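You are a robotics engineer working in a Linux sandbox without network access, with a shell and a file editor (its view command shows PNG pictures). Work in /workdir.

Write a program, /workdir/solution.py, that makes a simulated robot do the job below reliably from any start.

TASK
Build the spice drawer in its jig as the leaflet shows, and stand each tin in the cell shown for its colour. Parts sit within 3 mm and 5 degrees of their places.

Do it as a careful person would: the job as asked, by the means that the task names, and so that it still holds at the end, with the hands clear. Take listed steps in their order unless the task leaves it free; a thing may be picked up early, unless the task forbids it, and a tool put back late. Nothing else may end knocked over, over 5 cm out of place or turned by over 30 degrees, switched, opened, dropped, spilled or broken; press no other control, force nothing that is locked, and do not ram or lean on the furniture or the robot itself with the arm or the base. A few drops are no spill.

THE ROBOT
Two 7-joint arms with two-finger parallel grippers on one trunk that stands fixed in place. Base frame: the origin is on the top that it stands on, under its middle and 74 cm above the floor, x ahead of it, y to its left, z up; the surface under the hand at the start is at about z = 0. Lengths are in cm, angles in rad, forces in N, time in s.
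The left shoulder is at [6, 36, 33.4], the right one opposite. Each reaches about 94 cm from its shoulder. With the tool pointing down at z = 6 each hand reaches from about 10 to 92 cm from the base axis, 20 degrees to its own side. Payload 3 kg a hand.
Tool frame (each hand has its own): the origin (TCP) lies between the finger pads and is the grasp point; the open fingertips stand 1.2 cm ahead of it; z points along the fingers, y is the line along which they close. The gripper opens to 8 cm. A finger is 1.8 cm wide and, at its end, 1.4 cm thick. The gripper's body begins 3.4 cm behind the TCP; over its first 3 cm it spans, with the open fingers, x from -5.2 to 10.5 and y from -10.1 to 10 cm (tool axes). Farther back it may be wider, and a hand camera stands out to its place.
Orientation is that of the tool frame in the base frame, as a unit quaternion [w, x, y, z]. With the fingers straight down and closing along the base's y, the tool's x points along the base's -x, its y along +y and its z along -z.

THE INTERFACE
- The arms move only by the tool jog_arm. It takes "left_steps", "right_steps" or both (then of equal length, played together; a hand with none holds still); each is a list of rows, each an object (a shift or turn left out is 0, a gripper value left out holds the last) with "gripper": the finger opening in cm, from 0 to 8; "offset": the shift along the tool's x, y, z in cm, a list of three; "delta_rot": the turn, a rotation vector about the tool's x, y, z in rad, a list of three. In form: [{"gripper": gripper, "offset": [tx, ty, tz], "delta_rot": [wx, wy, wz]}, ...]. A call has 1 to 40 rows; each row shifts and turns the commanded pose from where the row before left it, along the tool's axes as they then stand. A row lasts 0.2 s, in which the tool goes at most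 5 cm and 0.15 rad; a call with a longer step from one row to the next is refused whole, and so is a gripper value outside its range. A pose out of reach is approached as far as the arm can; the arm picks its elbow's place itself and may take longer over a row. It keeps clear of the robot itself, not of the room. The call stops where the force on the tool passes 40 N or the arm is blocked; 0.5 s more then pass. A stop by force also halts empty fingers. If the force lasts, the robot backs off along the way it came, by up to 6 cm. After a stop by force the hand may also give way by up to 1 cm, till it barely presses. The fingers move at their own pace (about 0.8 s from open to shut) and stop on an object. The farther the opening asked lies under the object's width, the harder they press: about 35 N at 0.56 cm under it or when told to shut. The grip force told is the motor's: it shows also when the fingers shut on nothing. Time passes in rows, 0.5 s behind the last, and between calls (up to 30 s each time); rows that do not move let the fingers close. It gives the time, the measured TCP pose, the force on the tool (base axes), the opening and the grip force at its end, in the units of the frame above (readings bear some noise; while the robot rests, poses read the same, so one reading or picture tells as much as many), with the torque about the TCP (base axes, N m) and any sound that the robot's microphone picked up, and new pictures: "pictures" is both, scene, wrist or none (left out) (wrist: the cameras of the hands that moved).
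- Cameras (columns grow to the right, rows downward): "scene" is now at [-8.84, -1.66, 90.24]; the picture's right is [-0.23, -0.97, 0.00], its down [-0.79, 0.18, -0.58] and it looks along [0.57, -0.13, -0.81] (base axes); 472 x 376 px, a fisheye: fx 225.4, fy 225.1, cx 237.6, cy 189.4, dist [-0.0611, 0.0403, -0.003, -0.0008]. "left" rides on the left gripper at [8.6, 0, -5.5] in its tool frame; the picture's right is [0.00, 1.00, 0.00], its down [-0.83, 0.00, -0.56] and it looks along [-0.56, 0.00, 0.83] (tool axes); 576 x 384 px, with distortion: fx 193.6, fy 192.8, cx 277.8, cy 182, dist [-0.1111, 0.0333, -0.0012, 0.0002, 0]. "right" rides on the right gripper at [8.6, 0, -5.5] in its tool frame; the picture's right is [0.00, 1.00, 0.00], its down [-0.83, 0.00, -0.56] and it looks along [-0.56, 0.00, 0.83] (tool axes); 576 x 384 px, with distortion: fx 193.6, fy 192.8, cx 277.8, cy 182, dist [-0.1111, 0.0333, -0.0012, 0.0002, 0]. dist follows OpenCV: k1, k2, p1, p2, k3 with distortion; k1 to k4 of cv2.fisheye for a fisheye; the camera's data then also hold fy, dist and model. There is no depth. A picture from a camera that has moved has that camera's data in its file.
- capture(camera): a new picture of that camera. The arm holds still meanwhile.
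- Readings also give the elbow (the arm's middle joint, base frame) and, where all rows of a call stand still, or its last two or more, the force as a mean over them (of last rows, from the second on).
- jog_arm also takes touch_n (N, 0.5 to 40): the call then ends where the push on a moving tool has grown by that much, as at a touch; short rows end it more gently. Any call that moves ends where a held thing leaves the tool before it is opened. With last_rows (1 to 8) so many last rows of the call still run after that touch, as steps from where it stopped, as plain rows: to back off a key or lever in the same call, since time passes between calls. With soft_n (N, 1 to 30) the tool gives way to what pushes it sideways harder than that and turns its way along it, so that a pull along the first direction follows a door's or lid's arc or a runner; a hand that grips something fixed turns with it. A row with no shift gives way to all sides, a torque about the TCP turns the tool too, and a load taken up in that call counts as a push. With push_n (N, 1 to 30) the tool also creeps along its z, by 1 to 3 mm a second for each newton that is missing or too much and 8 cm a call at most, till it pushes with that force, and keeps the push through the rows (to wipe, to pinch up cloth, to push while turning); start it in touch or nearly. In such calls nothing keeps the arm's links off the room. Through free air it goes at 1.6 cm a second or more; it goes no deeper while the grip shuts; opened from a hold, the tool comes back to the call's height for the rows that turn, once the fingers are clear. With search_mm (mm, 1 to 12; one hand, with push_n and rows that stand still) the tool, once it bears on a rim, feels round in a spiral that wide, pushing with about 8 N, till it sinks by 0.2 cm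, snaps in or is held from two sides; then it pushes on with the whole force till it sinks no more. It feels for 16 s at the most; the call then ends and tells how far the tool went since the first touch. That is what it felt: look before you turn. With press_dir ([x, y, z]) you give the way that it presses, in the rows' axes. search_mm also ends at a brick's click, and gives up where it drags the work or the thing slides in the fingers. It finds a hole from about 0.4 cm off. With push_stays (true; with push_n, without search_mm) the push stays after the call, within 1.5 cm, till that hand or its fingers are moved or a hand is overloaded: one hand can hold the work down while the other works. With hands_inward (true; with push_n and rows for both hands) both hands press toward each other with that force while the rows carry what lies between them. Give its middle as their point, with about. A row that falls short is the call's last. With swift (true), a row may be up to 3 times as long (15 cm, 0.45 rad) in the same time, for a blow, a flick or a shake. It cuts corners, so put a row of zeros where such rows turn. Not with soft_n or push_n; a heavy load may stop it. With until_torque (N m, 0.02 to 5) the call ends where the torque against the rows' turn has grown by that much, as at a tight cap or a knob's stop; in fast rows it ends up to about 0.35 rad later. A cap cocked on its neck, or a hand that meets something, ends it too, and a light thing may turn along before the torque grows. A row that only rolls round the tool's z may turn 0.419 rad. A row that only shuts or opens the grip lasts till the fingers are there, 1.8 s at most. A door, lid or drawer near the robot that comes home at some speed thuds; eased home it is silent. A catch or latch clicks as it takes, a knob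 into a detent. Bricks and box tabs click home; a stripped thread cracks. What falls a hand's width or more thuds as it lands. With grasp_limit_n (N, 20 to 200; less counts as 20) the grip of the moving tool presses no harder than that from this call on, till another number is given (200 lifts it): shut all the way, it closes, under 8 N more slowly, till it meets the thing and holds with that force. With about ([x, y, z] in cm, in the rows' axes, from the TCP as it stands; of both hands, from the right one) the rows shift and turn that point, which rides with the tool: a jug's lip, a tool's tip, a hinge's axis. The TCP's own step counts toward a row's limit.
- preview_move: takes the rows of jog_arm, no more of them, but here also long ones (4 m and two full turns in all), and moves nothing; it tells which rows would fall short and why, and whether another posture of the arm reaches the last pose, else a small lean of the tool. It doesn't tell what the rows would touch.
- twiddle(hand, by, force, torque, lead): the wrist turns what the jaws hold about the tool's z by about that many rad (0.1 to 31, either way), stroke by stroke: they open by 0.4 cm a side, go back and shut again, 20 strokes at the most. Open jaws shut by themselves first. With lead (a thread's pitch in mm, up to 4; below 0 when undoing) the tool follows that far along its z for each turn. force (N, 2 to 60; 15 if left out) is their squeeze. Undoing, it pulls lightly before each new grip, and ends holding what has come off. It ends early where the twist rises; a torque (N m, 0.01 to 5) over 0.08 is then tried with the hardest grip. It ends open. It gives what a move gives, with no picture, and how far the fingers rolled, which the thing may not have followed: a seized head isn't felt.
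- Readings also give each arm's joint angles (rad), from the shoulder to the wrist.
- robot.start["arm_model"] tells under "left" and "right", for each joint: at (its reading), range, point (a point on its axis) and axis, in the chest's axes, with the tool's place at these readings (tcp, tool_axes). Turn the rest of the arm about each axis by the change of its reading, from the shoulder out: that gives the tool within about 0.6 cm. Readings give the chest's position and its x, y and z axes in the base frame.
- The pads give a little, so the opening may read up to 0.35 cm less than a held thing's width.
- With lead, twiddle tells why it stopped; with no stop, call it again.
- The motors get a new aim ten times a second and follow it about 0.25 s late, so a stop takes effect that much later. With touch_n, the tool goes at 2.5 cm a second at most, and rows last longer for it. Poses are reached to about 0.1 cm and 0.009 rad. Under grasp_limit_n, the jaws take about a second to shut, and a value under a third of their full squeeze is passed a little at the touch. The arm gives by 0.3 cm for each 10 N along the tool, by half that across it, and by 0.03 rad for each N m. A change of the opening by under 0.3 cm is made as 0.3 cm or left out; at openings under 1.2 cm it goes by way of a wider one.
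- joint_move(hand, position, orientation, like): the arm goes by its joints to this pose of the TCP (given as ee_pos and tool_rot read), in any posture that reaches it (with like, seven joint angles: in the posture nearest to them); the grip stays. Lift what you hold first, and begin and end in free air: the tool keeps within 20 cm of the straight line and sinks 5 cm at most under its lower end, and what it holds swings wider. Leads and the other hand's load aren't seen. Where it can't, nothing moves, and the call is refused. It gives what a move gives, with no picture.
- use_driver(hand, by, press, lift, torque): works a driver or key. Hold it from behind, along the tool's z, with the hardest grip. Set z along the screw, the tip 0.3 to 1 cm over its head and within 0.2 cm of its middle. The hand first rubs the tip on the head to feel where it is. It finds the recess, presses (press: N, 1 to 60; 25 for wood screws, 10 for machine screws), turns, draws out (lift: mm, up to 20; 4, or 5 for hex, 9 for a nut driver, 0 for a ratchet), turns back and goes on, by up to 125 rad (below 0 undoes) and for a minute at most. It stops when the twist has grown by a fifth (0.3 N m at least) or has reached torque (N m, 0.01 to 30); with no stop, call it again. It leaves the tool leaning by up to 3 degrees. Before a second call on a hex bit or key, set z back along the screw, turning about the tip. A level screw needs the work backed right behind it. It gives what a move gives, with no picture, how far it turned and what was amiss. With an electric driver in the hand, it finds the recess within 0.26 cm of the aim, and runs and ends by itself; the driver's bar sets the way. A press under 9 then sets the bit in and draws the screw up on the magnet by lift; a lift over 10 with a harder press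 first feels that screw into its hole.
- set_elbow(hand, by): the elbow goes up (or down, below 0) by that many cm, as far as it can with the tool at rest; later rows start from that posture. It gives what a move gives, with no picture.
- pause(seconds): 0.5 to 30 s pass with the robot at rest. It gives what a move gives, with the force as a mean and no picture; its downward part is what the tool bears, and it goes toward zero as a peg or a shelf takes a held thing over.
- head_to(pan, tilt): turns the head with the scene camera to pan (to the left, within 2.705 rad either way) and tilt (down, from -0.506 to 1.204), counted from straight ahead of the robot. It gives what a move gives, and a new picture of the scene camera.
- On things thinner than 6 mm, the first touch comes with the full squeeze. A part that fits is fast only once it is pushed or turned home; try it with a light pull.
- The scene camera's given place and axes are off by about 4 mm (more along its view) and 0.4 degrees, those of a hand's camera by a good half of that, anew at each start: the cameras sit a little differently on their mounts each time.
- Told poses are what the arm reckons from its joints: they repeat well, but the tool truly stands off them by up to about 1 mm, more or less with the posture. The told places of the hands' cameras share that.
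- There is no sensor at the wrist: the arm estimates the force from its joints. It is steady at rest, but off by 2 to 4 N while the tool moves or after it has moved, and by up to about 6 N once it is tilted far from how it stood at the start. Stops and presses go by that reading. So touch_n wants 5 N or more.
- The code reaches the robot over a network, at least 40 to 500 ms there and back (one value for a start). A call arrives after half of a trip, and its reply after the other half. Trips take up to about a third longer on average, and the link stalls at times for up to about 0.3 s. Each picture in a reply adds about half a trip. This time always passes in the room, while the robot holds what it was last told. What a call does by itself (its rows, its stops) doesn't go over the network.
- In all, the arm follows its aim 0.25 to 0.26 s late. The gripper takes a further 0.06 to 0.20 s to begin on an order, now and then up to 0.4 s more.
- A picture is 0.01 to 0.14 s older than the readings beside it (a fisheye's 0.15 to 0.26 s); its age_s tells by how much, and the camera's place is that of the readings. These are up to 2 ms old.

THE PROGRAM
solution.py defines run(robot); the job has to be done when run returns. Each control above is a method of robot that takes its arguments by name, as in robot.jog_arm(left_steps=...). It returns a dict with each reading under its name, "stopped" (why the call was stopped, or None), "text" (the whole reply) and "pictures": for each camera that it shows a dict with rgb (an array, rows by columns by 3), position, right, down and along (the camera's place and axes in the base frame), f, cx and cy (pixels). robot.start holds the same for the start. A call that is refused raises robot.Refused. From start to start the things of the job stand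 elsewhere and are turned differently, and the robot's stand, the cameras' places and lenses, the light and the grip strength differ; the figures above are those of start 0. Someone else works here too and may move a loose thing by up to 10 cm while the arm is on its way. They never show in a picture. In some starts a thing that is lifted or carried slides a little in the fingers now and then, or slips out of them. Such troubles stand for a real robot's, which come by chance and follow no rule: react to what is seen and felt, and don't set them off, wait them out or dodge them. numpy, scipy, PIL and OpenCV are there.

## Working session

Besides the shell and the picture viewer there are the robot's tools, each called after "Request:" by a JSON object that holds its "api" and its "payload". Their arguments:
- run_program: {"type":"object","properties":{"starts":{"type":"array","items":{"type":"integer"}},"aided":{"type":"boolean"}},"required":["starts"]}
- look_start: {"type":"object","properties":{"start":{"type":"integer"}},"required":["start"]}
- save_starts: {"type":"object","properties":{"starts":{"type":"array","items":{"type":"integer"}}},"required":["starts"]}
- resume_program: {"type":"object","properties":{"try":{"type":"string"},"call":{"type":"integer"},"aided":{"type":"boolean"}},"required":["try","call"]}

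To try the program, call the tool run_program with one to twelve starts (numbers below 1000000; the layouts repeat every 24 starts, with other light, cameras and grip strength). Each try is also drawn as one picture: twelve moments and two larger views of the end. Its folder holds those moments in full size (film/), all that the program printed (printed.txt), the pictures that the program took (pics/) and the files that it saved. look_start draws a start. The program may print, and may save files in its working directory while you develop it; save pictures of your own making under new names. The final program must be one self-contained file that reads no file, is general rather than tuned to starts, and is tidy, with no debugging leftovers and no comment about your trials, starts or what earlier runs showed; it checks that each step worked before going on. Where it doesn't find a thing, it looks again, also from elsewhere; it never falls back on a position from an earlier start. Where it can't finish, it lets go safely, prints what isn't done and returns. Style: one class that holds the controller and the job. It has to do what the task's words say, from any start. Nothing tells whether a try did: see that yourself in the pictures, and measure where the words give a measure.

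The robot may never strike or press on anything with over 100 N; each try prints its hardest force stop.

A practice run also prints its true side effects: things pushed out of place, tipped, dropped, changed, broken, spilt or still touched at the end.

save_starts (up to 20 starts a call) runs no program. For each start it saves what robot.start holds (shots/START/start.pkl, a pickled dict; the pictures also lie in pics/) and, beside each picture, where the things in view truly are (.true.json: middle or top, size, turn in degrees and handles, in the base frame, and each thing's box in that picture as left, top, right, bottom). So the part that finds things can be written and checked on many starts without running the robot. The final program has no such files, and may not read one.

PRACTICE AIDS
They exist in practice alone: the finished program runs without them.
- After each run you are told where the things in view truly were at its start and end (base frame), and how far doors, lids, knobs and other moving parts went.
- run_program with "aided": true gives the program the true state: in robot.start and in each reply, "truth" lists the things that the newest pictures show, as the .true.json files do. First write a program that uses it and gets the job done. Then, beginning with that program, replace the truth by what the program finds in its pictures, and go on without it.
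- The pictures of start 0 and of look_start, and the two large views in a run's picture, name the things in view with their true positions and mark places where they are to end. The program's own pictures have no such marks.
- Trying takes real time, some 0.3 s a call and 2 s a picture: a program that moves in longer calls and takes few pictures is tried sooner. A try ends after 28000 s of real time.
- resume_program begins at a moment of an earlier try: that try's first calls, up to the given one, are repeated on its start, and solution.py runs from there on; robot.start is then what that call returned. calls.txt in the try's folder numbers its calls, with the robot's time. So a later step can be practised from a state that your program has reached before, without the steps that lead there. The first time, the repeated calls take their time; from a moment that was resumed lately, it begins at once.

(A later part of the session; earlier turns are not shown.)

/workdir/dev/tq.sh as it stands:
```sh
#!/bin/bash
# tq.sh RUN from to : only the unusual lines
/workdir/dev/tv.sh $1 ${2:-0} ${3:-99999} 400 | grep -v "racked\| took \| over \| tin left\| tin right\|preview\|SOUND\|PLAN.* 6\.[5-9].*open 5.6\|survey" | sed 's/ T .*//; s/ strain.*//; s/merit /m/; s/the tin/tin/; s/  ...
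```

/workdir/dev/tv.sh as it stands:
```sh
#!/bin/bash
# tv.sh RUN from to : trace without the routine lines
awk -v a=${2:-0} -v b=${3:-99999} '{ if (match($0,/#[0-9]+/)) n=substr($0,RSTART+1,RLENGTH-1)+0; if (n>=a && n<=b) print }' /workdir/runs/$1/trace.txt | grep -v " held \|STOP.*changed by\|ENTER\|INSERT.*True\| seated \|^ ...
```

View /workdir/tmp/m88.png

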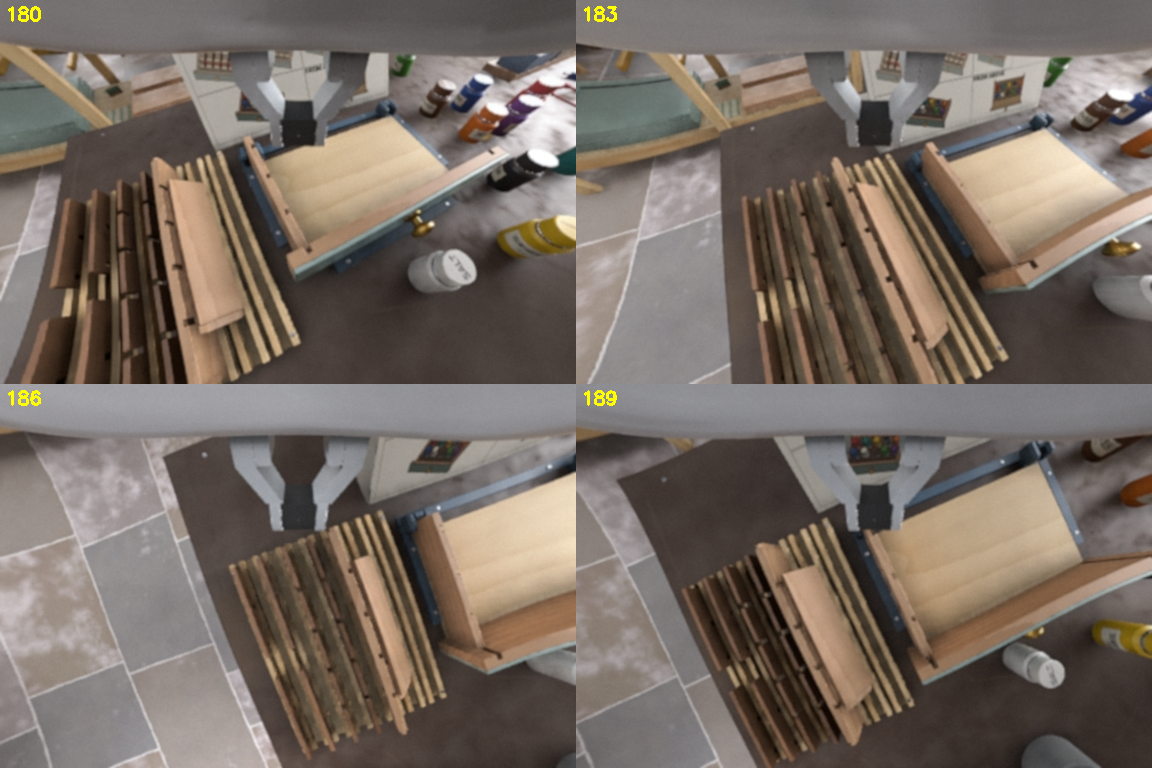

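View /workdir/tmp/m87.png

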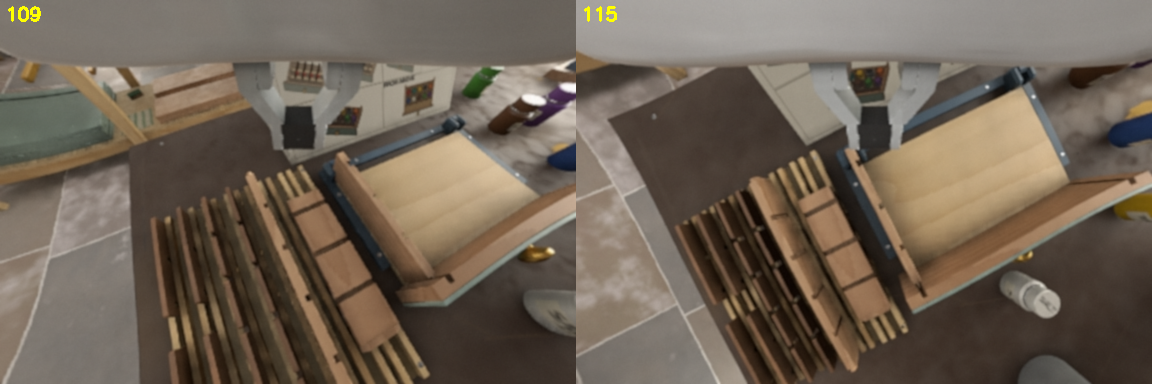

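```bash
cd /workdir; ./mk.sh dev/spy.py; cat src/i_tins.py; cat src/f_arms.py | sed -n 1,60p
```

```text
    # ------------------------------------------------------------ tins

    def cell_of(self, tin):
        return carry(world(self.jig), (*tin.cell, FLOOR))

    def rests(self, hand, hold, spot, cloud, most):
        """The poses in which the hand has room to set a tin down on that spot."""
        room = TIGHT if spot[2] > FLOOR / 2 else ROOMY
        return grips_about(hand, pose(spot), hold.rest, cloud, hold.width + room.slack, room.gap, most)

    def tin_grips(self, tin, T, *spared):
        """The hands, holds, grips and openings that have room at a tin as T; first those that do in its cell too."""
        cloud = self.obstacles(tin, *spared, spacing=0.7)
        first = TIGHT if T[2, 3] > FLOOR / 2 else ROOMY
        plans = [(most, first, CAP_HOLDS, True) for most in (0.35, 0.6) if stands(T)]
        plans += [(most, room, holds, False) for most, kinds in product((0.6, 1.15), ((PASS_HOLDS, CAP_HOLDS), (LAY_HOLDS,)))
                  for room, holds in product((ROOMY, TIGHT), kinds)]
        for most, room, holds, direct in plans:
            for hold, hand in product(holds, sorted(self.hands[::-1], key=lambda hand: hand.parked)):
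                if not direct or next(self.rests(hand, hold, self.cell_of(tin), cloud, most), None) is not None:
                    opening = min(hold.width + room.slack, 8)
                    for grip in islice(grips_about(hand, T, hold.local, cloud, opening, room.gap, most), 6):
                        yield hand, hold, grip, opening

    def go_to_tin(self, tin):
        """Bring a hand over the tin. Gives hand and grip, or None."""
        for hand, tin.hold, grip, opening in self.tin_grips(tin, world(tin.frame)):
            if self.approach(hand, tin, grip, opening):
                return hand, grip
        return tin.tried.clear()

    def drag_tin(self, tin):
        """Press on a lying tin and draw it to where a hand can take it, or at least into the open, if that can be."""
        T, cloud = world(tin.frame), self.obstacles(tin, spacing=0.7)
        for stroke, _ in sorted(strokes(T, cloud), key=lambda entry: not any(self.tin_grips(tin, entry[1]))):
            for hand, first in islice(presses(self.hands[::-1], T, stroke, cloud), 6):
                if self.approach(hand, tin, first, 0):
                    self.move(hand, raised(first, 1.5), step=0.5, touch_n=10)
                    if not self.to_height(hand, first[2, 3] - 0.6, 0.1, touch_n=8):
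                        self.slide(hand, (0, 0, -0.2))
                        self.slide(hand, stroke, 0.3, touch_n=15)
                    self.slide(hand, (0, 0, 5), 1)
                    self.lose(tin, 'has been drawn aside')

    def free_tin(self, tin):
        """Make room at a tin that no hand can take: move the loose tin that is most in the way, or draw it aside."""
        T = world(tin.frame)
        gaps = [(apart(world(t.frame), T)[0], t) for t in self.tins if t is not tin and t.frame and not t.done]
        near = [(len(list(islice(self.tin_grips(tin, T, t), 8))), -gap, t) for gap, t in gaps if gap < 16]
        gain, _, blocker = max(near, key=lambda entry: entry[:2], default=(0, 0, None))
        if not gain and abs(T[2, 2]) < 0.3:
            self.drag_tin(tin)
        if not blocker:
            self.lose(tin, 'is where no hand can take it')
        self.move_tin(blocker, aside=True)

    def free_spots(self, tin):
        """Places on the table beside the jig from which an upright hand can take the tin on to its cell with ease."""
        def effort(hand, spot):
            return strain(hand, from_polar(hand, *polar(hand, pose(spot))[:2], 7))

        spots = carry(world(self.jig), grid(np.arange(-6, 30, 2), np.arange(-46, -23, 2), [0]))
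        gaps = cKDTree(self.obstacles()[:, :2]).query(spots[:, :2])[0]
        hands = [hand for hand in self.hands if effort(hand, self.cell_of(tin)) < 0.7]
        efforts = np.array([min([1] + [effort(hand, spot) for hand in hands]) for spot in spots])
        return [spots[k] for k in np.argsort(20 * efforts - gaps.clip(0, 12)) if gaps[k] > 4.5 and efforts[k] < 0.4]

    def lies_handy(self, T, cloud):
        """Whether a tin that lies as T can be taken with ease in a hold by which it gets upright."""
        return any(True for hand, hold in product(self.hands, PASS_HOLDS + CAP_HOLDS)
                   for _ in grips_about(hand, T, hold.local, cloud, hold.width + ROOMY.slack, 0.7, 0.3))

    def sight_tin(self, hand, tin, reach, built=()):
        """See exactly where a tin is that is thought to be under the hand. Gives how far off that was."""
        view, T = self.look(hand), world(tin.frame)
        place = make_frame(pose(T[:3, 3]), play=make_play((0.3, 0.3, 0.05, 0, 0, 0)))
        tin.frame, outline = make_frame(shifted(T, -T[:3, 3]), place, shape=TIN), NEAR_TIN if stands(T) else FALLEN_TIN
        self.stage([view], [tin.frame], outline)
        search([view], view.bodies[0], grid(span(reach, 0.1), span(reach, 0.1), [0], [0], [0], [0]), 1.0, place)
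        self.stage([view], [tin.frame, *built], outline)
        fit([view], [frame.play for frame in (place, *built)], (3, 2))
        self.stage([view], [tin.frame], outline)
        if edge_merit([view]) < (0.15 if built else 0.3):
            tin.frame = make_frame(T, shape=TIN)
            self.lose(tin, 'is not where it was')
        if stands(T):
            note_colours(view, tin)
        return (world(tin.frame) - T)[:3, 3] * (1, 1, 0)

    def aim(self, hand, tin, grip):
        """Correct a grip by how the tin shows under the hand. A tin that lies on the table is followed while it rolls."""
        T = world(tin.frame)
        if stands(T):
            return shifted(grip, self.sight_tin(hand, tin, 1.6))
        if (T @ middle_of(tin))[2, 3] > TIN_RADIUS + 0.4:
            return grip
        for _ in range(6):
            rolled = self.sight_tin(hand, tin, 2.2)
            grip = shifted(grip, rolled)
            if np.linalg.norm(rolled) < 0.2:
                return grip
            self.move(hand, raised(grip, 5), step=0.3, touch_n=10)
        return self.lose(tin, 'keeps rolling')

    def pass_tin(self, giver, tin):
        """Turn up the cap of a tin that is held by its body, and take it over by that with the other hand."""
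        taker, hold, side = self.other(giver), CAP_HOLDS[0], giver.side
        upright, tipped = downward((42, 19 * side, 22), -1.7 * side), downward((38, -2 * side, 21), -1.7 * side, 1.05)
        self.travel(giver, upright)
        self.follow(giver, [tipped])
        grip = self.pose_of(tin) @ pose(turn=(0, 0, np.pi)) @ hold.local
        self.grip(taker, hold.width + 2.5)
        self.travel(taker, grip @ pose((0, 0, -5)), 30)
        self.take(taker, tin, grip, hold.width, inverse(hold.local), grip @ pose((0, 0, -2.3)))
        tin.hold = hold
        self.grip(giver, 8)
        self.move(giver, tipped @ pose((0, 0, -9)), upright, step=3)
        return taker

    def carry_tin(self, hand, tin, spots):
        """Carry the held tin over the first of these spots at which its hold will do. Gives that spot."""
        def rests(spot, choosy):
            poses = self.rests(hand, tin.hold, spot, cloud, 0.4 if choosy and spot[2] < FLOOR / 2 else 0.9)
            return islice((T for T in poses if tin.hold.stands or not choosy or self.lies_handy(T @ tin.frame.local, cloud)), 3)

        self.make_room_for(hand)
        cloud = self.obstacles(spacing=0.7)
        for spot, rest in islice(((s, T) for choosy in (True, False) for s in spots for T in rests(s, choosy)), 24):
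            if way := self.way_to(hand, shifted(rest, (0, 0, 6.5)), 16.5, 6, [rest]):
                self.follow(hand, way)
                return spot
        raise RuntimeError(f'the {tin.name} cannot be carried anywhere')

    def set_tin(self, hand, tin, spot):
        """Set the held tin down on the spot beneath it: its cell, or one on the table."""
        level, in_cell = self.tool(hand), spot[2] > FLOOR / 2
        if in_cell:
            view = self.look(hand)
            self.stage([view], self.built())
            view.screens.append(make_frame(tin.frame.local, view.tool, shape=TIN))
            fit([view], [frame.play for frame in self.built()])
            spot = self.cell_of(tin)
        goal = shifted(level, spot - (level @ tin.frame.local @ tin.hold.local @ inverse(tin.hold.rest))[:3, 3])
        self.move(hand, shifted(goal, (0, 0, 6)), step=0.25)
        if self.move(hand, shifted(goal, (0, 0, 1.2)), step=0.5, touch_n=10):
            self.move(hand, shifted(goal, (0, 0, -0.9)), step=0.2, touch_n=7)
        if self.tool(hand)[2, 3] > goal[2, 3] + 1.5:
            self.move(hand, level, step=1)
            raise RuntimeError(f'the {tin.name} does not come down on its place')
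        self.put(tin, make_frame(pose(spot) if tin.hold.stands else self.pose_of(tin), shape=TIN))
        tin.tried.clear()
        self.release(hand, tin.hold.width + (TIGHT if in_cell else ROOMY).slack)
        if not tin.hold.stands:
            self.lose(tin, 'lies on the table and may have rolled')

    def centre_tin(self, hand, tin):
        """See that the tin under the hand stands in the middle of its cell, and shift it there if not."""
        for limit in (0.14, 0.16, 0.19, 0.22, 0.25):
            self.sight_tin(hand, tin, 0.5, self.built())
            foot = world(tin.frame)[:3, 3]
            miss = (self.cell_of(tin) - foot) * (1, 1, 0)
            tin.done = np.linalg.norm(miss) < limit
            if tin.done:
                return tin.tried.clear()
            grip = pose(foot, (0, 0, yaw_of(self.tool(hand)))) @ tin.hold.local
            self.take(hand, tin, grip, tin.hold.width, inverse(tin.hold.local))
            self.move(hand, *[shifted(self.tool(hand), miss * part + (0, 0, up)) for part, up in
                              ((0, 0.4), (1, 0.6), (1, -0.2))], step=0.15, touch_n=10)
            self.put(tin, make_frame(pose(self.cell_of(tin)), shape=TIN))
            self.release(hand, tin.hold.width + TIGHT.slack)
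        raise RuntimeError(f'the {tin.name} does not stay in the middle of its cell')

    def move_tin(self, tin, aside=False):
        """Bring a tin one step on: into its cell or, if that can't be or isn't wanted yet, to a free spot."""
        hand, spots = self.holder(tin), self.free_spots(tin)
        if hand:
            spots = spots[tin.steps % 3 * 5:] or spots
        else:
            found, T = self.go_to_tin(tin), world(tin.frame)
            if not found:
                return self.lose(tin, 'is where no hand can take it') if aside else self.free_tin(tin)
            hand, grip = found
            if stands(T) and np.linalg.norm(T[:3, 3] - self.cell_of(tin)) < 0.8:
                return self.centre_tin(hand, tin)
            self.take(hand, tin, self.aim(hand, tin, grip), tin.hold.width, inverse(tin.hold.local))
            if not stands(T):
                self.move(hand, raised(self.tool(hand), 5), step=0.6)
            if stands(T) or tin.hold.passes:
                spots = [self.cell_of(tin)][aside:] + spots
            if tin.hold.passes:
                hand = self.pass_tin(hand, tin)
        spot = self.carry_tin(hand, tin, spots)
        self.set_tin(hand, tin, spot)
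        if spot[2] > FLOOR / 2:
            self.centre_tin(hand, tin)

    def inspect(self):
        """Look over the filled drawer. A tin that doesn't show in the middle of its cell isn't done."""
        views = self.look_around(carry(world(self.jig), (11, 0, 0)))
        frames = [make_frame(pose(self.cell_of(tin)), play=make_play((0.3, 0.3, 0, 0, 0, 0)), shape=TIN) for tin in self.tins]
        for tin, frame in zip(self.tins, frames):
            self.put(tin, frame)
        self.stage(views, frames + self.built())
        fit(views, [frame.play for frame in frames + self.built() + [view.tool for view in views]], (5, 4, 3, 2))
        for k, tin in enumerate(self.tins):
            miss = (world(tin.frame)[:3, 3] - self.cell_of(tin))[:2]
            tin.done = np.linalg.norm(miss) < 0.22 and found_share(*[view.bodies[k] for view in views]) > 0.3

    # ------------------------------------------------------------ the whole

    def attempt(self, step, *arguments):
        """Take a step. Tells whether it went well, and prints why not."""
        try:
            step(*arguments)
        except (RuntimeError, self.robot.Refused) as trouble:
            print(f'Trouble: {trouble}.')
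            return False
        return True

    def work(self):
        """Work on what is in hand or lost, else on the first thing that isn't done. Tells whether all get done."""
        things = self.boards + self.tins
        while thing := next(iter([t for t in things if self.holder(t) or not t.frame] + [t for t in things if not t.done]), None):
            thing.steps += 1
            if thing.steps > MOST_STEPS:
                return False
            self.attempt(self.unroll, self.right)
            self.attempt(self.locate if not thing.frame else self.move_tin if thing.shape is TIN else self.mount_board, thing)
        return True

    def clear_away(self, hand):
        """Park a hand. What it still holds is first lowered till it rests on something."""
        if hand.load:
            self.to_height(hand, 2, 0.3, touch_n=8)
            self.put(hand.load, None)
            self.release(hand, self.width(hand) + 1.5, 8)
        self.park(hand)

    def run(self):
        if any(self.attempt(self.survey, aside) for aside in (0, 5, -4)) and self.work():
            self.attempt(self.inspect)
            self.work()
        for hand in sorted(self.hands, key=lambda hand: hand.parked):
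            self.attempt(self.clear_away, hand)
        missing = [thing.name for thing in self.boards + self.tins if not thing.done]
        print('Not done: ' + ', '.join(missing) + '.' if missing else 'The drawer is built and filled.')


def run(robot):
    Job(robot).run()


# ---------------------------------------------------------------- arms, and ways for them

CRUISE, WRIST = 17.0, (0, 0, -20.7)
MOUNT_ERROR = (0.17, 0.17, 0.17, 0.003, 0.003, 0.003)
ARM_ERROR = (0.05, 0.05, 0.05, 0.0015, 0.0015, 0.0015)
ARM_JITTER = (0.01, 0.01, 0.01, 0.0004, 0.0004, 0.0004)


def make_hand(start, name):
    model, tool = start['arm_model'][name], pose(start[name + '_ee_pos'])
    tool[:3, :3] = Rotation.from_matrix(np.transpose(model['tool_axes'])).as_matrix()
    told = inverse(tool) @ told_pose(start['pictures'][name])
    return Record(name=name, side=1 if name == 'left' else -1, load=None, parked=False, rolled=False, trail=[],
                  told=told, mount=make_frame(told, play=make_play(MOUNT_ERROR)), posture=start[name + '_joint angles'],
                  shoulder=np.add(model['point'][0], start['chest position'])[:2])


def hand_room(opening):
    """The boxes that a hand and its wrist fill, in the tool's frame."""
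    half = opening / 2
    body = [(-3.2, 3.2, -10.3, 10.3, -16, -3.4), (-5.4, 10.8, -2.2, 2.2, -11, -4), (-5.5, 5.5, -5.5, 5.5, -28, -11)]
    fingers = mirrored((-0.9, 0.9, half, half + 1.5, -1.2, 1.2), (-1.1, 1.1, half, half + 2.8, -3.4, -1.2))
    return np.reshape(body + fingers, (-1, 3, 2))


def bounds(points):
    return np.c_[points.min(0), points.max(0)]


def surface(blocks, spacing=1.5):
    """Points all over the tops and sides of some boxes."""
    clouds = []
    for block in blocks:
        points = grid(*[np.linspace(low, high, int((high - low) / spacing) + 2) for low, high in block])
        clouds.append(points[(points == block[:, 1]).any(1) | (points[:, :2] == block[:2, 0]).any(1)])
    return np.concatenate(clouds)


def column(foot, top, radius):
    return np.concatenate([ring(radius, 0, span(3, 0.4)) + centre for centre in np.linspace(foot, top, 12)])


def gap_to(cloud, room, T):
    """The gap between a cloud of points and the boxes of a room at that pose."""
    points = carry(inverse(T), cloud).T.copy()
    outside = (np.maximum(np.maximum(box[:, :1] - points, points - box[:, 1:]), 0) for box in room)
    return np.sqrt(min((part ** 2).sum(0).min(initial=1e4) for part in outside))


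def clearance(cloud, room, T):
    """The same, or the gap to the table if that is less."""
    above = T[2, 3] + (room * T[2, :3, None]).min(2).sum(1).min()
    return min(above, gap_to(cloud, room, T)) if above > 0 else above


def polar(hand, T):
    """A tool pose about the hand's shoulder: radius, bearing, height, yaw off the bearing, pitch, roll."""
    x, y = T[:2, 3] - hand.shoulder
```

Request:
{"api": "run_program", "payload": {"starts": [93,94,95,96,97,98,99,100,101,102,103,104]}}

```text
start 93: the program ran to its end; ended at 1039 s after 562 calls; force stops 0; side effects: none; picture: runs/043_start93/film.png
truly, at the start (base frame, cm): drawer side middle [37.1, 28.5, 3.2], turned 0.0 degrees; drawer side middle [37.1, 32.2, 3.2], turned 0.0 degrees; drawer back middle [37.5, 35.9, 3.2], turned 0.0 degrees; long divider middle [37.5, 39.6, 2.4], turned 0.0 degrees; long divider middle [37.5, 43.3, 2.4], turned 0.0 degrees; short divider middle [29.0, 47.0, 2.4], turned 0.0 degrees; short divider middle [29.0, 50.7, 2.4], turned 0.0 degrees; short divider middle [45.9, 47.0, 2.4], turned 0.0 degrees; short divider middle [45.9, 50.7, 2.4], turned 0.0 degrees; paprika tin middle [21.0, -34.3, 3.5], turned -82.0 degrees; sage tin middle [49.3, -25.8, 3.5], turned -26.0 degrees; turmeric tin middle [14.9, -2.9, 3.5], turned -167.0 degrees; pepper tin middle [34.2, -29.4, 3.5], turned 30.0 degrees; mace tin middle [39.6, -21.3, 3.5], turned -121.0 degrees; juniper tin middle [58.2, -28.0, 3.5], turned -109.0 degrees; salt tin middle [30.2, -15.0, 3.5], turned -162.0 degrees
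truly, at the end (base frame, cm): drawer side middle [39.5, 22.3, 3.4], turned 0.0 degrees; drawer side middle [39.5, -8.3, 3.4], turned 0.0 degrees; drawer back middle [47.5, 6.9, 3.4], turned -90.0 degrees; long divider middle [41.2, 7.0, 2.6], turned -90.0 degrees; long divider middle [35.2, 7.1, 2.6], turned -90.0 degrees; short divider middle [40.6, 10.0, 2.6], turned -1.0 degrees; short divider middle [40.6, 16.0, 2.6], turned -1.0 degrees; short divider middle [40.6, -2.0, 2.6], turned -1.0 degrees; short divider middle [40.6, 4.0, 2.6], turned -1.0 degrees; paprika tin middle [44.2, 19.0, 4.3], turned 98.0 degrees; sage tin middle [44.2, 13.0, 4.3], turned 14.0 degrees; turmeric tin middle [44.2, 7.0, 4.3], turned 153.0 degrees; pepper tin middle [44.2, 1.1, 4.3], turned 61.0 degrees; mace tin middle [44.3, -4.9, 4.3], turned -111.0 degrees; juniper tin middle [38.2, 19.1, 4.3], turned -59.0 degrees; salt tin middle [38.3, 13.0, 4.3], turned -141.0 degrees
END|9|10|cpu 120||#515 tin 10 has slipped out of the fi

start 94: the program ran to its end; ended at 1033 s after 661 calls; force stops 0; side effects: none; picture: runs/043_start94/film.png
truly, at the start (base frame, cm): drawer side middle [37.1, 28.5, 3.2], turned 0.0 degrees; drawer side middle [37.1, 32.2, 3.2], turned 0.0 degrees; drawer back middle [37.5, 35.9, 3.2], turned 0.0 degrees; long divider middle [37.5, 39.6, 2.4], turned 0.0 degrees; long divider middle [37.5, 43.3, 2.4], turned 0.0 degrees; short divider middle [29.0, 47.0, 2.4], turned 0.0 degrees; short divider middle [29.0, 50.7, 2.4], turned 0.0 degrees; short divider middle [45.9, 47.0, 2.4], turned 0.0 degrees; short divider middle [45.9, 50.7, 2.4], turned 0.0 degrees; paprika tin middle [28.5, -21.1, 3.5], turned 135.0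 degrees; sage tin middle [59.3, -29.1, 3.5], turned -12.0 degrees; turmeric tin middle [38.3, -28.0, 3.5], turned -87.0 degrees; pepper tin middle [19.2, 5.3, 3.5], turned 20.0 degrees; mace tin middle [44.8, -19.5, 3.5], turned 89.0 degrees; juniper tin middle [44.2, -40.0, 3.5], turned 8.0 degrees; salt tin middle [45.2, -27.6, 3.5], turned 71.0 degrees
truly, at the end (base frame, cm): drawer side middle [39.7, 22.3, 3.4], turned 0.0 degrees; drawer side middle [39.5, -8.3, 3.4], turned 0.0 degrees; drawer back middle [47.6, 6.9, 3.4], turned -90.0 degrees; long divider middle [41.2, 7.0, 2.6], turned -90.0 degrees; long divider middle [35.2, 7.0, 2.6], turned -90.0 degrees; short divider middle [40.7, 10.0, 2.6], turned 0.0 degrees; short divider middle [40.7, 16.0, 2.6], turned 0.0 degrees; short divider middle [40.6, -2.0, 2.6], turned 0.0 degrees; short divider middle [40.7, 4.0, 2.6], turned 0.0 degrees; paprika tin middle [44.4, 19.0, 4.3], turned -74.0 degrees; sage tin middle [44.2, 13.0, 4.3], turned 27.0 degrees; turmeric tin middle [44.4, 7.0, 4.3], turned -53.0 degrees; pepper tin middle [44.3, 0.9, 4.3], turned 51.0 degrees; mace tin middle [44.2, -5.0, 4.3], turned 110.0 degrees; juniper tin middle [38.2, 19.0, 4.3], turned 78.0 degrees; salt tin middle [38.3, 13.0, 4.3], turned 122.0 degrees
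END|9|10|cpu 145||#348 tin 1 is not where it was|#412 tin 3 has slipped out of the fin

start 95: the program ran to its end; ended at 1041 s after 579 calls; force stops 0; side effects: none; picture: runs/043_start95/film.png
truly, at the start (base frame, cm): drawer side middle [37.1, 28.5, 3.2], turned 0.0 degrees; drawer side middle [37.1, 32.2, 3.2], turned 0.0 degrees; drawer back middle [37.5, 35.9, 3.2], turned 0.0 degrees; long divider middle [37.5, 39.6, 2.4], turned 0.0 degrees; long divider middle [37.5, 43.3, 2.4], turned 0.0 degrees; short divider middle [29.0, 47.0, 2.4], turned 0.0 degrees; short divider middle [29.0, 50.7, 2.4], turned 0.0 degrees; short divider middle [45.9, 47.0, 2.4], turned 0.0 degrees; short divider middle [45.9, 50.7, 2.4], turned 0.0 degrees; paprika tin middle [30.6, -19.1, 3.5], turned 11.0 degrees; sage tin middle [43.3, -44.3, 3.5], turned 45.0 degrees; turmeric tin middle [14.8, -17.6, 3.5], turned 92.0 degrees; pepper tin middle [17.0, -26.0, 3.5], turned -171.0 degrees; mace tin middle [56.2, -36.6, 3.5], turned -53.0 degrees; juniper tin middle [46.6, -19.9, 3.5], turned 33.0 degrees; salt tin middle [16.6, 2.0, 3.5], turned -80.0 degrees
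truly, at the end (base frame, cm): drawer side middle [39.5, 22.3, 3.4], turned 0.0 degrees; drawer side middle [39.5, -8.3, 3.4], turned 0.0 degrees; drawer back middle [47.5, 6.9, 3.4], turned -90.0 degrees; long divider middle [41.1, 6.9, 2.6], turned -90.0 degrees; long divider middle [35.1, 6.9, 2.6], turned -90.0 degrees; short divider middle [40.5, 9.9, 2.6], turned 0.0 degrees; short divider middle [40.5, 15.9, 2.6], turned 0.0 degrees; short divider middle [40.6, -2.1, 2.6], turned 0.0 degrees; short divider middle [40.5, 3.9, 2.6], turned 0.0 degrees; paprika tin middle [44.1, 19.0, 4.3], turned 22.0 degrees; sage tin middle [44.2, 12.9, 4.3], turned 105.0 degrees; turmeric tin middle [44.2, 7.0, 4.3], turned 102.0 degrees; pepper tin middle [44.3, 1.2, 4.3], turned -100.0 degrees; mace tin middle [44.1, -4.9, 4.3], turned -12.0 degrees; juniper tin middle [38.1, 19.1, 4.3], turned 73.0 degrees; salt tin middle [38.2, 12.9, 4.3], turned -130.0 degrees
END|9|10|cpu 122||#341 tin 1 is not where it was

start 96: the program ran to its end; ended at 1176 s after 784 calls; force stops 0; side effects: none; picture: runs/043_start96/film.png
truly, at the start (base frame, cm): drawer side middle [37.1, 38.5, 3.2], turned 0.0 degrees; drawer side middle [37.1, 42.2, 3.2], turned 0.0 degrees; drawer back middle [37.5, 45.9, 3.2], turned 0.0 degrees; long divider middle [37.5, 49.6, 2.4], turned 0.0 degrees; long divider middle [37.5, 53.3, 2.4], turned 0.0 degrees; short divider middle [29.0, 57.0, 2.4], turned 0.0 degrees; short divider middle [29.0, 60.7, 2.4], turned 0.0 degrees; short divider middle [45.9, 57.0, 2.4], turned 0.0 degrees; short divider middle [45.9, 60.7, 2.4], turned 0.0 degrees; paprika tin middle [32.3, -7.1, 3.5], turned -70.0 degrees; sage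 tin middle [9.0, -9.4, 3.5], turned 18.0 degrees; turmeric tin middle [13.5, 5.2, 3.5], turned 130.0 degrees; pepper tin middle [22.1, -30.0, 3.5], turned -4.0 degrees; mace tin middle [36.5, -25.0, 3.5], turned 91.0 degrees; juniper tin middle [37.3, -18.2, 3.5], turned 11.0 degrees; salt tin middle [16.0, 21.6, 3.5], turned 71.0 degrees
truly, at the end (base frame, cm): drawer side middle [39.5, 32.3, 3.4], turned 0.0 degrees; drawer side middle [39.5, 1.7, 3.4], turned 0.0 degrees; drawer back middle [47.5, 16.9, 3.4], turned -90.0 degrees; long divider middle [41.2, 17.0, 2.6], turned -90.0 degrees; long divider middle [35.2, 17.0, 2.6], turned -90.0 degrees; short divider middle [40.6, 20.0, 2.6], turned 0.0 degrees; short divider middle [40.6, 26.0, 2.6], turned 0.0 degrees; short divider middle [40.6, 8.0, 2.6], turned 0.0 degrees; short divider middle [40.6, 14.0, 2.6], turned 0.0 degrees; paprika tin middle [44.2, 28.9, 4.3], turned -20.0 degrees; sage tin middle [44.3, 23.1, 4.3], turned -132.0 degrees; turmeric tin middle [44.2, 16.9, 4.3], turned 43.0 degrees; pepper tin middle [44.3, 11.0, 4.3], turned 161.0 degrees; mace tin middle [44.1, 5.0, 4.3], turned 116.0 degrees; juniper tin middle [38.2, 29.1, 4.3], turned 41.0 degrees; salt tin middle [38.2, 22.9, 4.3], turned 40.0 degrees
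END|9|10|cpu 139||#138 back has slipped out of the fing|#457 left hand cannot get away|#480 left hand cannot get away|#502 left hand cannot get away|#523 left hand cannot get away|#544 left hand cannot get away|#575 left hand cannot get away

start 97: the program ran to its end; ended at 1231 s after 612 calls; force stops 0; side effects: none; picture: runs/043_start97/film.png
truly, at the start (base frame, cm): drawer side middle [37.1, 28.5, 3.2], turned 0.0 degrees; drawer side middle [37.1, 32.2, 3.2], turned 0.0 degrees; drawer back middle [37.5, 35.9, 3.2], turned 0.0 degrees; long divider middle [37.5, 39.6, 2.4], turned 0.0 degrees; long divider middle [37.5, 43.3, 2.4], turned 0.0 degrees; short divider middle [29.0, 47.0, 2.4], turned 0.0 degrees; short divider middle [29.0, 50.7, 2.4], turned 0.0 degrees; short divider middle [45.9, 47.0, 2.4], turned 0.0 degrees; short divider middle [45.9, 50.7, 2.4], turned 0.0 degrees; paprika tin middle [20.1, -41.9, 3.5], turned 85.0 degrees; sage tin middle [15.9, -25.6, 3.5], turned -27.0 degrees; turmeric tin middle [24.8, -21.4, 3.5], turned -140.0 degrees; pepper tin middle [8.2, -10.8, 3.5], turned -40.0 degrees; mace tin middle [47.9, -21.3, 3.5], turned -63.0 degrees; juniper tin middle [33.1, -36.3, 3.5], turned -25.0 degrees; salt tin middle [40.1, -19.5, 3.5], turned -18.0 degrees
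truly, at the end (base frame, cm): drawer side middle [39.6, 22.4, 3.4], turned 0.0 degrees; drawer side middle [39.5, -8.3, 3.4], turned 0.0 degrees; drawer back middle [47.5, 7.0, 3.4], turned -90.0 degrees; long divider middle [41.2, 7.0, 2.6], turned -90.0 degrees; long divider middle [35.2, 7.1, 2.6], turned -90.0 degrees; short divider middle [40.6, 10.0, 2.6], turned 0.0 degrees; short divider middle [40.6, 16.0, 2.6], turned -1.0 degrees; short divider middle [40.6, -2.0, 2.6], turned -1.0 degrees; short divider middle [40.6, 4.1, 2.6], turned 0.0 degrees; paprika tin middle [44.3, 19.0, 4.3], turned -66.0 degrees; sage tin middle [44.2, 13.0, 4.3], turned 103.0 degrees; turmeric tin middle [44.2, 7.2, 4.3], turned -80.0 degrees; pepper tin middle [44.2, 1.1, 4.3], turned -108.0 degrees; mace tin middle [44.3, -4.9, 4.3], turned -63.0 degrees; juniper tin middle [38.3, 19.1, 4.3], turned 45.0 degrees; salt tin middle [38.2, 13.0, 4.3], turned 22.0 degrees
END|9|10|cpu 112||#300 short 4 sticks in its lane

start 98: the program ran to its end; ended at 1541 s after 754 calls; force stops 0; side effects: none; picture: runs/043_start98/film.png
truly, at the start (base frame, cm): drawer side middle [37.1, 28.5, 3.2], turned 0.0 degrees; drawer side middle [37.1, 32.2, 3.2], turned 0.0 degrees; drawer back middle [37.5, 35.9, 3.2], turned 0.0 degrees; long divider middle [37.5, 39.6, 2.4], turned 0.0 degrees; long divider middle [37.5, 43.3, 2.4], turned 0.0 degrees; short divider middle [29.0, 47.0, 2.4], turned 0.0 degrees; short divider middle [29.0, 50.7, 2.4], turned 0.0 degrees; short divider middle [45.9, 47.0, 2.4], turned 0.0 degrees; short divider middle [45.9, 50.7, 2.4], turned 0.0 degrees; paprika tin middle [28.0, -36.7, 3.5], turned -134.0 degrees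; sage tin middle [59.5, -24.4, 3.5], turned -97.0 degrees; turmeric tin middle [18.9, -12.3, 3.5], turned -73.0 degrees; pepper tin middle [20.2, -4.6, 3.5], turned -21.0 degrees; mace tin middle [42.9, -44.6, 3.5], turned -119.0 degrees; juniper tin middle [40.0, -19.8, 3.5], turned 16.0 degrees; salt tin middle [20.0, 12.7, 3.5], turned 116.0 degrees
truly, at the end (base frame, cm): drawer side middle [39.7, 22.3, 3.4], turned 0.0 degrees; drawer side middle [39.6, -8.3, 3.4], turned 0.0 degrees; drawer back middle [47.6, 6.9, 3.4], turned -90.0 degrees; long divider middle [41.3, 7.0, 2.6], turned -90.0 degrees; long divider middle [35.3, 7.0, 2.6], turned -90.0 degrees; short divider middle [40.8, 9.9, 2.6], turned 0.0 degrees; short divider middle [40.7, 15.9, 2.6], turned 0.0 degrees; short divider middle [40.7, -2.0, 2.6], turned 0.0 degrees; short divider middle [40.8, 3.9, 2.6], turned 0.0 degrees; paprika tin middle [44.4, 19.0, 4.3], turned 47.0 degrees; sage tin middle [44.3, 13.0, 4.3], turned -57.0 degrees; turmeric tin middle [44.3, 7.0, 4.3], turned -63.0 degrees; pepper tin middle [44.2, 0.9, 4.3], turned -41.0 degrees; mace tin middle [44.3, -5.0, 4.3], turned -69.0 degrees; juniper tin middle [38.2, 19.0, 4.3], turned 56.0 degrees; salt tin middle [38.3, 13.0, 4.3], turned -154.0 degrees
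END|9|10|cpu 144||#102 right side has slipped out of th|#179 back does not go into its slots|#215 back does not go into its slots|#363 short 2 does not go into its slo|#409 short 2 does not go into its slo

start 99: the program ran to its end; ended at 1260 s after 656 calls; force stops 0; side effects: none; picture: runs/043_start99/film.png
truly, at the start (base frame, cm): drawer side middle [37.1, 38.5, 3.2], turned 0.0 degrees; drawer side middle [37.1, 42.2, 3.2], turned 0.0 degrees; drawer back middle [37.5, 45.9, 3.2], turned 0.0 degrees; long divider middle [37.5, 49.6, 2.4], turned 0.0 degrees; long divider middle [37.5, 53.3, 2.4], turned 0.0 degrees; short divider middle [29.0, 57.0, 2.4], turned 0.0 degrees; short divider middle [29.0, 60.7, 2.4], turned 0.0 degrees; short divider middle [45.9, 57.0, 2.4], turned 0.0 degrees; short divider middle [45.9, 60.7, 2.4], turned 0.0 degrees; paprika tin middle [45.0, -23.8, 3.5], turned -83.0 degrees; sage tin middle [34.3, -33.7, 3.5], turned -7.0 degrees; turmeric tin middle [15.3, -22.8, 3.5], turned 59.0 degrees; pepper tin middle [10.6, 13.7, 3.5], turned -29.0 degrees; mace tin middle [46.1, -12.4, 3.5], turned -100.0 degrees; juniper tin middle [61.2, -13.9, 3.5], turned 146.0 degrees; salt tin middle [26.4, -5.6, 3.5], turned -109.0 degrees
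truly, at the end (base frame, cm): drawer side middle [39.5, 32.3, 3.4], turned 0.0 degrees; drawer side middle [39.6, 1.7, 3.4], turned 0.0 degrees; drawer back middle [47.6, 16.9, 3.4], turned -90.0 degrees; long divider middle [41.2, 17.0, 2.6], turned -90.0 degrees; long divider middle [35.2, 17.1, 2.6], turned -90.0 degrees; short divider middle [40.6, 20.0, 2.6], turned -1.0 degrees; short divider middle [40.6, 26.0, 2.6], turned -1.0 degrees; short divider middle [40.7, 8.0, 2.6], turned -1.0 degrees; short divider middle [40.6, 14.0, 2.6], turned -1.0 degrees; paprika tin middle [44.3, 29.0, 4.3], turned -33.0 degrees; sage tin middle [44.3, 23.0, 4.3], turned 131.0 degrees; turmeric tin middle [44.3, 17.0, 4.3], turned 129.0 degrees; pepper tin middle [44.1, 10.9, 4.3], turned -59.0 degrees; mace tin middle [44.2, 5.0, 4.3], turned -80.0 degrees; juniper tin middle [38.3, 29.0, 4.3], turned -174.0 degrees; salt tin middle [38.3, 23.1, 4.3], turned -100.0 degrees
END|9|10|cpu 153||#349 tin 2 has slipped out of the fin|#411 tin 3 has slipped out of the fin|#442 tin 3 lies on the table and may

start 100: the program ran to its end; ended at 1133 s after 598 calls; force stops 0; side effects: none; picture: runs/043_start100/film.png
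truly, at the start (base frame, cm): drawer side middle [37.1, 28.5, 3.2], turned 0.0 degrees; drawer side middle [37.1, 32.2, 3.2], turned 0.0 degrees; drawer back middle [37.5, 35.9, 3.2], turned 0.0 degrees; long divider middle [37.5, 39.6, 2.4], turned 0.0 degrees; long divider middle [37.5, 43.3, 2.4], turned 0.0 degrees; short divider middle [29.0, 47.0, 2.4], turned 0.0 degrees; short divider middle [29.0, 50.7, 2.4], turned 0.0 degrees; short divider middle [45.9, 47.0, 2.4], turned 0.0 degrees; short divider middle [45.9, 50.7, 2.4], turned 0.0 degrees; paprika tin middle [43.0, -38.4, 3.5], turned 115.0 degrees; sage tin middle [7.8, -14.3, 3.5], turned 70.0 degrees; turmeric tin middle [19.9, 13.0, 3.5], turned -162.0 degrees; pepper tin middle [43.1, -27.4, 3.5], turned -135.0 degrees; mace tin middle [31.5, -27.2, 3.5], turned 11.0 degrees; juniper tin middle [23.1, -28.5, 3.5], turned 91.0 degrees; salt tin middle [52.0, -32.1, 3.5], turned 9.0 degrees
truly, at the end (base frame, cm): drawer side middle [39.6, 22.3, 3.4], turned 0.0 degrees; drawer side middle [39.7, -8.3, 3.4], turned 0.0 degrees; drawer back middle [47.6, 6.9, 3.4], turned -90.0 degrees; long divider middle [41.3, 6.9, 2.6], turned -90.0 degrees; long divider middle [35.3, 6.9, 2.6], turned -90.0 degrees; short divider middle [40.7, 9.9, 2.6], turned 0.0 degrees; short divider middle [40.7, 16.0, 2.6], turned 0.0 degrees; short divider middle [40.8, -2.1, 2.6], turned 0.0 degrees; short divider middle [40.8, 3.9, 2.6], turned 0.0 degrees; paprika tin middle [44.2, 19.1, 4.3], turned 165.0 degrees; sage tin middle [44.3, 12.9, 4.3], turned 130.0 degrees; turmeric tin middle [44.1, 6.9, 4.3], turned -172.0 degrees; pepper tin middle [44.1, 0.9, 4.3], turned -105.0 degrees; mace tin middle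 [44.2, -4.9, 4.3], turned 60.0 degrees; juniper tin middle [38.2, 19.0, 4.3], turned 140.0 degrees; salt tin middle [38.3, 12.9, 4.3], turned 69.0 degrees
END|9|10|cpu 106||#141 back does not go into its slots

start 101: the program ran to its end; ended at 1087 s after 662 calls; force stops 0; side effects: none; picture: runs/043_start101/film.png
truly, at the start (base frame, cm): drawer side middle [37.1, 23.5, 3.2], turned 0.0 degrees; drawer side middle [37.1, 27.2, 3.2], turned 0.0 degrees; drawer back middle [37.5, 30.9, 3.2], turned 0.0 degrees; long divider middle [37.5, 34.6, 2.4], turned 0.0 degrees; long divider middle [37.5, 38.3, 2.4], turned 0.0 degrees; short divider middle [29.0, 42.0, 2.4], turned 0.0 degrees; short divider middle [29.0, 45.7, 2.4], turned 0.0 degrees; short divider middle [45.9, 42.0, 2.4], turned 0.0 degrees; short divider middle [45.9, 45.7, 2.4], turned 0.0 degrees; paprika tin middle [24.6, -23.5, 3.5], turned 174.0 degrees; sage tin middle [50.2, -25.2, 3.5], turned -146.0 degrees; pepper tin middle [7.1, -12.6, 3.5], turned -89.0 degrees; mace tin middle [25.2, -36.3, 3.5], turned -158.0 degrees; juniper tin middle [40.1, -43.1, 3.5], turned 139.0 degrees; salt tin middle [38.9, -19.9, 3.5], turned -80.0 degrees; cloves tin middle [18.1, -9.6, 3.5], turned 18.0 degrees
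truly, at the end (base frame, cm): drawer side middle [39.6, 17.3, 3.4], turned 0.0 degrees; drawer side middle [39.6, -13.3, 3.4], turned 0.0 degrees; drawer back middle [47.6, 1.9, 3.4], turned -90.0 degrees; long divider middle [41.3, 2.0, 2.6], turned -90.0 degrees; long divider middle [35.3, 2.0, 2.6], turned -90.0 degrees; short divider middle [40.7, 4.9, 2.6], turned 0.0 degrees; short divider middle [40.8, 10.9, 2.6], turned 0.0 degrees; short divider middle [40.7, -7.0, 2.6], turned 0.0 degrees; short divider middle [40.7, -1.0, 2.6], turned 0.0 degrees; paprika tin middle [44.4, 14.0, 4.3], turned 134.0 degrees; sage tin middle [44.2, 7.9, 4.3], turned -106.0 degrees; turmeric tin middle [44.3, 1.9, 4.3], turned -15.0 degrees; pepper tin middle [44.2, -4.1, 4.3], turned -95.0 degrees; mace tin middle [44.2, -10.0, 4.3], turned -118.0 degrees; juniper tin middle [38.3, 14.0, 4.3], turned -148.0 degrees; salt tin middle [38.2, 8.1, 4.3], turned -50.0 degrees
END|9|10|cpu 160||#312 short 4 has slipped out of the f|#581 tin 8 is not between the fingers

start 102: the program ran to its end; ended at 1004 s after 576 calls; force stops 0; side effects: none; picture: runs/043_start102/film.png
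truly, at the start (base frame, cm): drawer side middle [37.1, 18.5, 3.2], turned 0.0 degrees; drawer side middle [37.1, 22.2, 3.2], turned 0.0 degrees; drawer back middle [37.5, 25.9, 3.2], turned 0.0 degrees; long divider middle [37.5, 29.6, 2.4], turned 0.0 degrees; long divider middle [37.5, 33.3, 2.4], turned 0.0 degrees; short divider middle [29.0, 37.0, 2.4], turned 0.0 degrees; short divider middle [29.0, 40.7, 2.4], turned 0.0 degrees; short divider middle [45.9, 37.0, 2.4], turned 0.0 degrees; short divider middle [45.9, 40.7, 2.4], turned 0.0 degrees; paprika tin middle [37.5, -55.6, 3.5], turned 14.0 degrees; sage tin middle [48.4, -52.8, 3.5], turned 61.0 degrees; turmeric tin middle [9.8, -10.8, 3.5], turned 91.0 degrees; pepper tin middle [41.3, -32.2, 3.5], turned -156.0 degrees; juniper tin middle [20.7, -30.0, 3.5], turned -160.0 degrees; salt tin middle [29.1, -25.1, 3.5], turned -96.0 degrees; cloves tin middle [49.3, -33.8, 3.5], turned -171.0 degrees
truly, at the end (base frame, cm): drawer side middle [39.6, 12.3, 3.4], turned 0.0 degrees; drawer side middle [39.5, -18.3, 3.4], turned 0.0 degrees; drawer back middle [47.6, -3.1, 3.4], turned -90.0 degrees; long divider middle [41.2, -3.0, 2.6], turned -90.0 degrees; long divider middle [35.2, -3.0, 2.6], turned -90.0 degrees; short divider middle [40.7, 0.0, 2.6], turned -1.0 degrees; short divider middle [40.7, 6.0, 2.6], turned -1.0 degrees; short divider middle [40.6, -12.0, 2.6], turned -1.0 degrees; short divider middle [40.6, -6.0, 2.6], turned 0.0 degrees; paprika tin middle [44.3, 9.1, 4.3], turned 83.0 degrees; sage tin middle [44.2, 3.0, 4.3], turned 121.0 degrees; turmeric tin middle [44.3, -3.0, 4.3], turned -159.0 degrees; pepper tin middle [44.3, -9.0, 4.3], turned -126.0 degrees;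 mace tin middle [44.1, -15.0, 4.3], turned 167.0 degrees; juniper tin middle [38.2, 9.0, 4.3], turned 109.0 degrees; salt tin middle [38.2, 3.1, 4.3], turned -136.0 degrees
END|9|10|cpu 124||#340 tin 1 is not where it was

start 103: the program ran to its end; ended at 1144 s after 588 calls; force stops 0; side effects: none; picture: runs/043_start103/film.png
truly, at the start (base frame, cm): drawer side middle [37.1, 48.5, 3.2], turned 0.0 degrees; drawer side middle [37.1, 52.2, 3.2], turned 0.0 degrees; drawer back middle [37.5, 55.9, 3.2], turned 0.0 degrees; long divider middle [37.5, 59.6, 2.4], turned 0.0 degrees; long divider middle [37.5, 63.3, 2.4], turned 0.0 degrees; short divider middle [29.0, 67.0, 2.4], turned 0.0 degrees; short divider middle [29.0, 70.7, 2.4], turned 0.0 degrees; short divider middle [45.9, 67.0, 2.4], turned 0.0 degrees; short divider middle [45.9, 70.7, 2.4], turned 0.0 degrees; paprika tin middle [5.3, 13.3, 3.5], turned 154.0 degrees; sage tin middle [15.9, 20.1, 3.5], turned -121.0 degrees; turmeric tin middle [40.0, 3.4, 3.5], turned -106.0 degrees; pepper tin middle [30.7, -3.4, 3.5], turned -117.0 degrees; mace tin middle [39.3, -9.5, 3.5], turned -112.0 degrees; juniper tin middle [46.9, -22.3, 3.5], turned -55.0 degrees; salt tin middle [25.1, -21.3, 3.5], turned 122.0 degrees
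truly, at the end (base frame, cm): drawer side middle [39.5, 42.3, 3.4], turned 0.0 degrees; drawer side middle [39.6, 11.7, 3.4], turned 0.0 degrees; drawer back middle [47.5, 27.1, 3.4], turned -90.0 degrees; long divider middle [41.3, 27.1, 2.6], turned -90.0 degrees; long divider middle [35.2, 27.1, 2.6], turned -90.0 degrees; short divider middle [40.7, 30.1, 2.6], turned 0.0 degrees; short divider middle [40.7, 36.1, 2.6], turned 0.0 degrees; short divider middle [40.7, 18.1, 2.6], turned 0.0 degrees; short divider middle [40.7, 24.1, 2.6], turned 0.0 degrees; paprika tin middle [44.2, 39.1, 4.3], turned 168.0 degrees; sage tin middle [44.3, 33.2, 4.3], turned -161.0 degrees; turmeric tin middle [44.3, 27.2, 4.3], turned -76.0 degrees; pepper tin middle [44.3, 21.2, 4.3], turned -81.0 degrees; mace tin middle [44.3, 15.2, 4.3], turned -92.0 degrees; juniper tin middle [38.2, 39.1, 4.3], turned 8.0 degrees; salt tin middle [38.3, 33.2, 4.3], turned 144.0 degrees
END|9|10|cpu 109|

start 104: the program ran to its end; ended at 1160 s after 685 calls; force stops 0; side effects: none; picture: runs/043_start104/film.png
truly, at the start (base frame, cm): drawer side middle [32.1, 28.5, 3.2], turned 0.0 degrees; drawer side middle [32.1, 32.2, 3.2], turned 0.0 degrees; drawer back middle [32.5, 35.9, 3.2], turned 0.0 degrees; long divider middle [32.5, 39.6, 2.4], turned 0.0 degrees; long divider middle [32.5, 43.3, 2.4], turned 0.0 degrees; short divider middle [24.0, 47.0, 2.4], turned 0.0 degrees; short divider middle [24.0, 50.7, 2.4], turned 0.0 degrees; short divider middle [40.9, 47.0, 2.4], turned 0.0 degrees; short divider middle [40.9, 50.7, 2.4], turned 0.0 degrees; paprika tin middle [29.8, -40.1, 3.5], turned -147.0 degrees; sage tin middle [32.3, -26.2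, 3.5], turned -134.0 degrees; turmeric tin middle [23.9, -17.5, 3.5], turned -119.0 degrees; pepper tin middle [43.1, -41.5, 3.5], turned -125.0 degrees; mace tin middle [4.9, -22.8, 3.5], turned 28.0 degrees; juniper tin middle [52.3, -26.1, 3.5], turned 46.0 degrees; salt tin middle [14.3, 0.4, 3.5], turned -86.0 degrees
truly, at the end (base frame, cm): drawer side middle [34.6, 22.3, 3.4], turned 0.0 degrees; drawer side middle [34.6, -8.3, 3.4], turned 0.0 degrees; drawer back middle [42.6, 6.9, 3.4], turned -90.0 degrees; long divider middle [36.2, 7.0, 2.6], turned -90.0 degrees; long divider middle [30.2, 7.0, 2.6], turned -90.0 degrees; short divider middle [35.7, 10.0, 2.6], turned 0.0 degrees; short divider middle [35.7, 16.0, 2.6], turned 0.0 degrees; short divider middle [35.7, -2.0, 2.6], turned 0.0 degrees; short divider middle [35.7, 4.0, 2.6], turned 0.0 degrees; paprika tin middle [39.3, 19.0, 4.3], turned -57.0 degrees; sage tin middle [39.2, 12.9, 4.3], turned -84.0 degrees; turmeric tin middle [39.3, 7.0, 4.3], turned -89.0 degrees; pepper tin middle [39.3, 1.0, 4.3], turned -65.0 degrees; mace tin middle [39.3, -5.0, 4.3], turned 68.0 degrees; juniper tin middle [33.3, 18.9, 4.3], turned 155.0 degrees; salt tin middle [33.3, 13.0, 4.3], turned -56.0 degrees
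END|9|10|cpu 123||#260 short 1 does not go into its slo|#500 left hand does not get to its go|#552 left hand does not get to its go
```

```bash
cd /workdir; ls runs/043_start96 runs/043_start96/film | head -40; dev/tq.sh 043_start96 430 600 150 | head -30; echo; dev/tq.sh 043_start104 480 560 150 | head
```

```text
runs/043_start96:
calls.txt
film
film.png
log.pkl
pics
printed.txt
solution.py
trace.txt

runs/043_start96/film:
00_0s.png
01_45s.png
02_89s.png
03_136s.png
04_197s.png
05_280s.png
06_391s.png
07_536s.png
08_748s.png
09_880s.png
10_1027s.png
11_1176s.png
#457 TROUBLE the left hand cannot get away m0.43
#480 TROUBLE the left hand cannot get away m0.43
#502 TROUBLE the left hand cannot get away m0.43
#523 TROUBLE the left hand cannot get away m0.43
#544 TROUBLE the left hand cannot get away m0.43
#575 TROUBLE the left hand cannot get away m0.43

#500 TROUBLE the left hand does not get to its goal m0.56
#552 TROUBLE the left hand does not get to its goal m0.56
```

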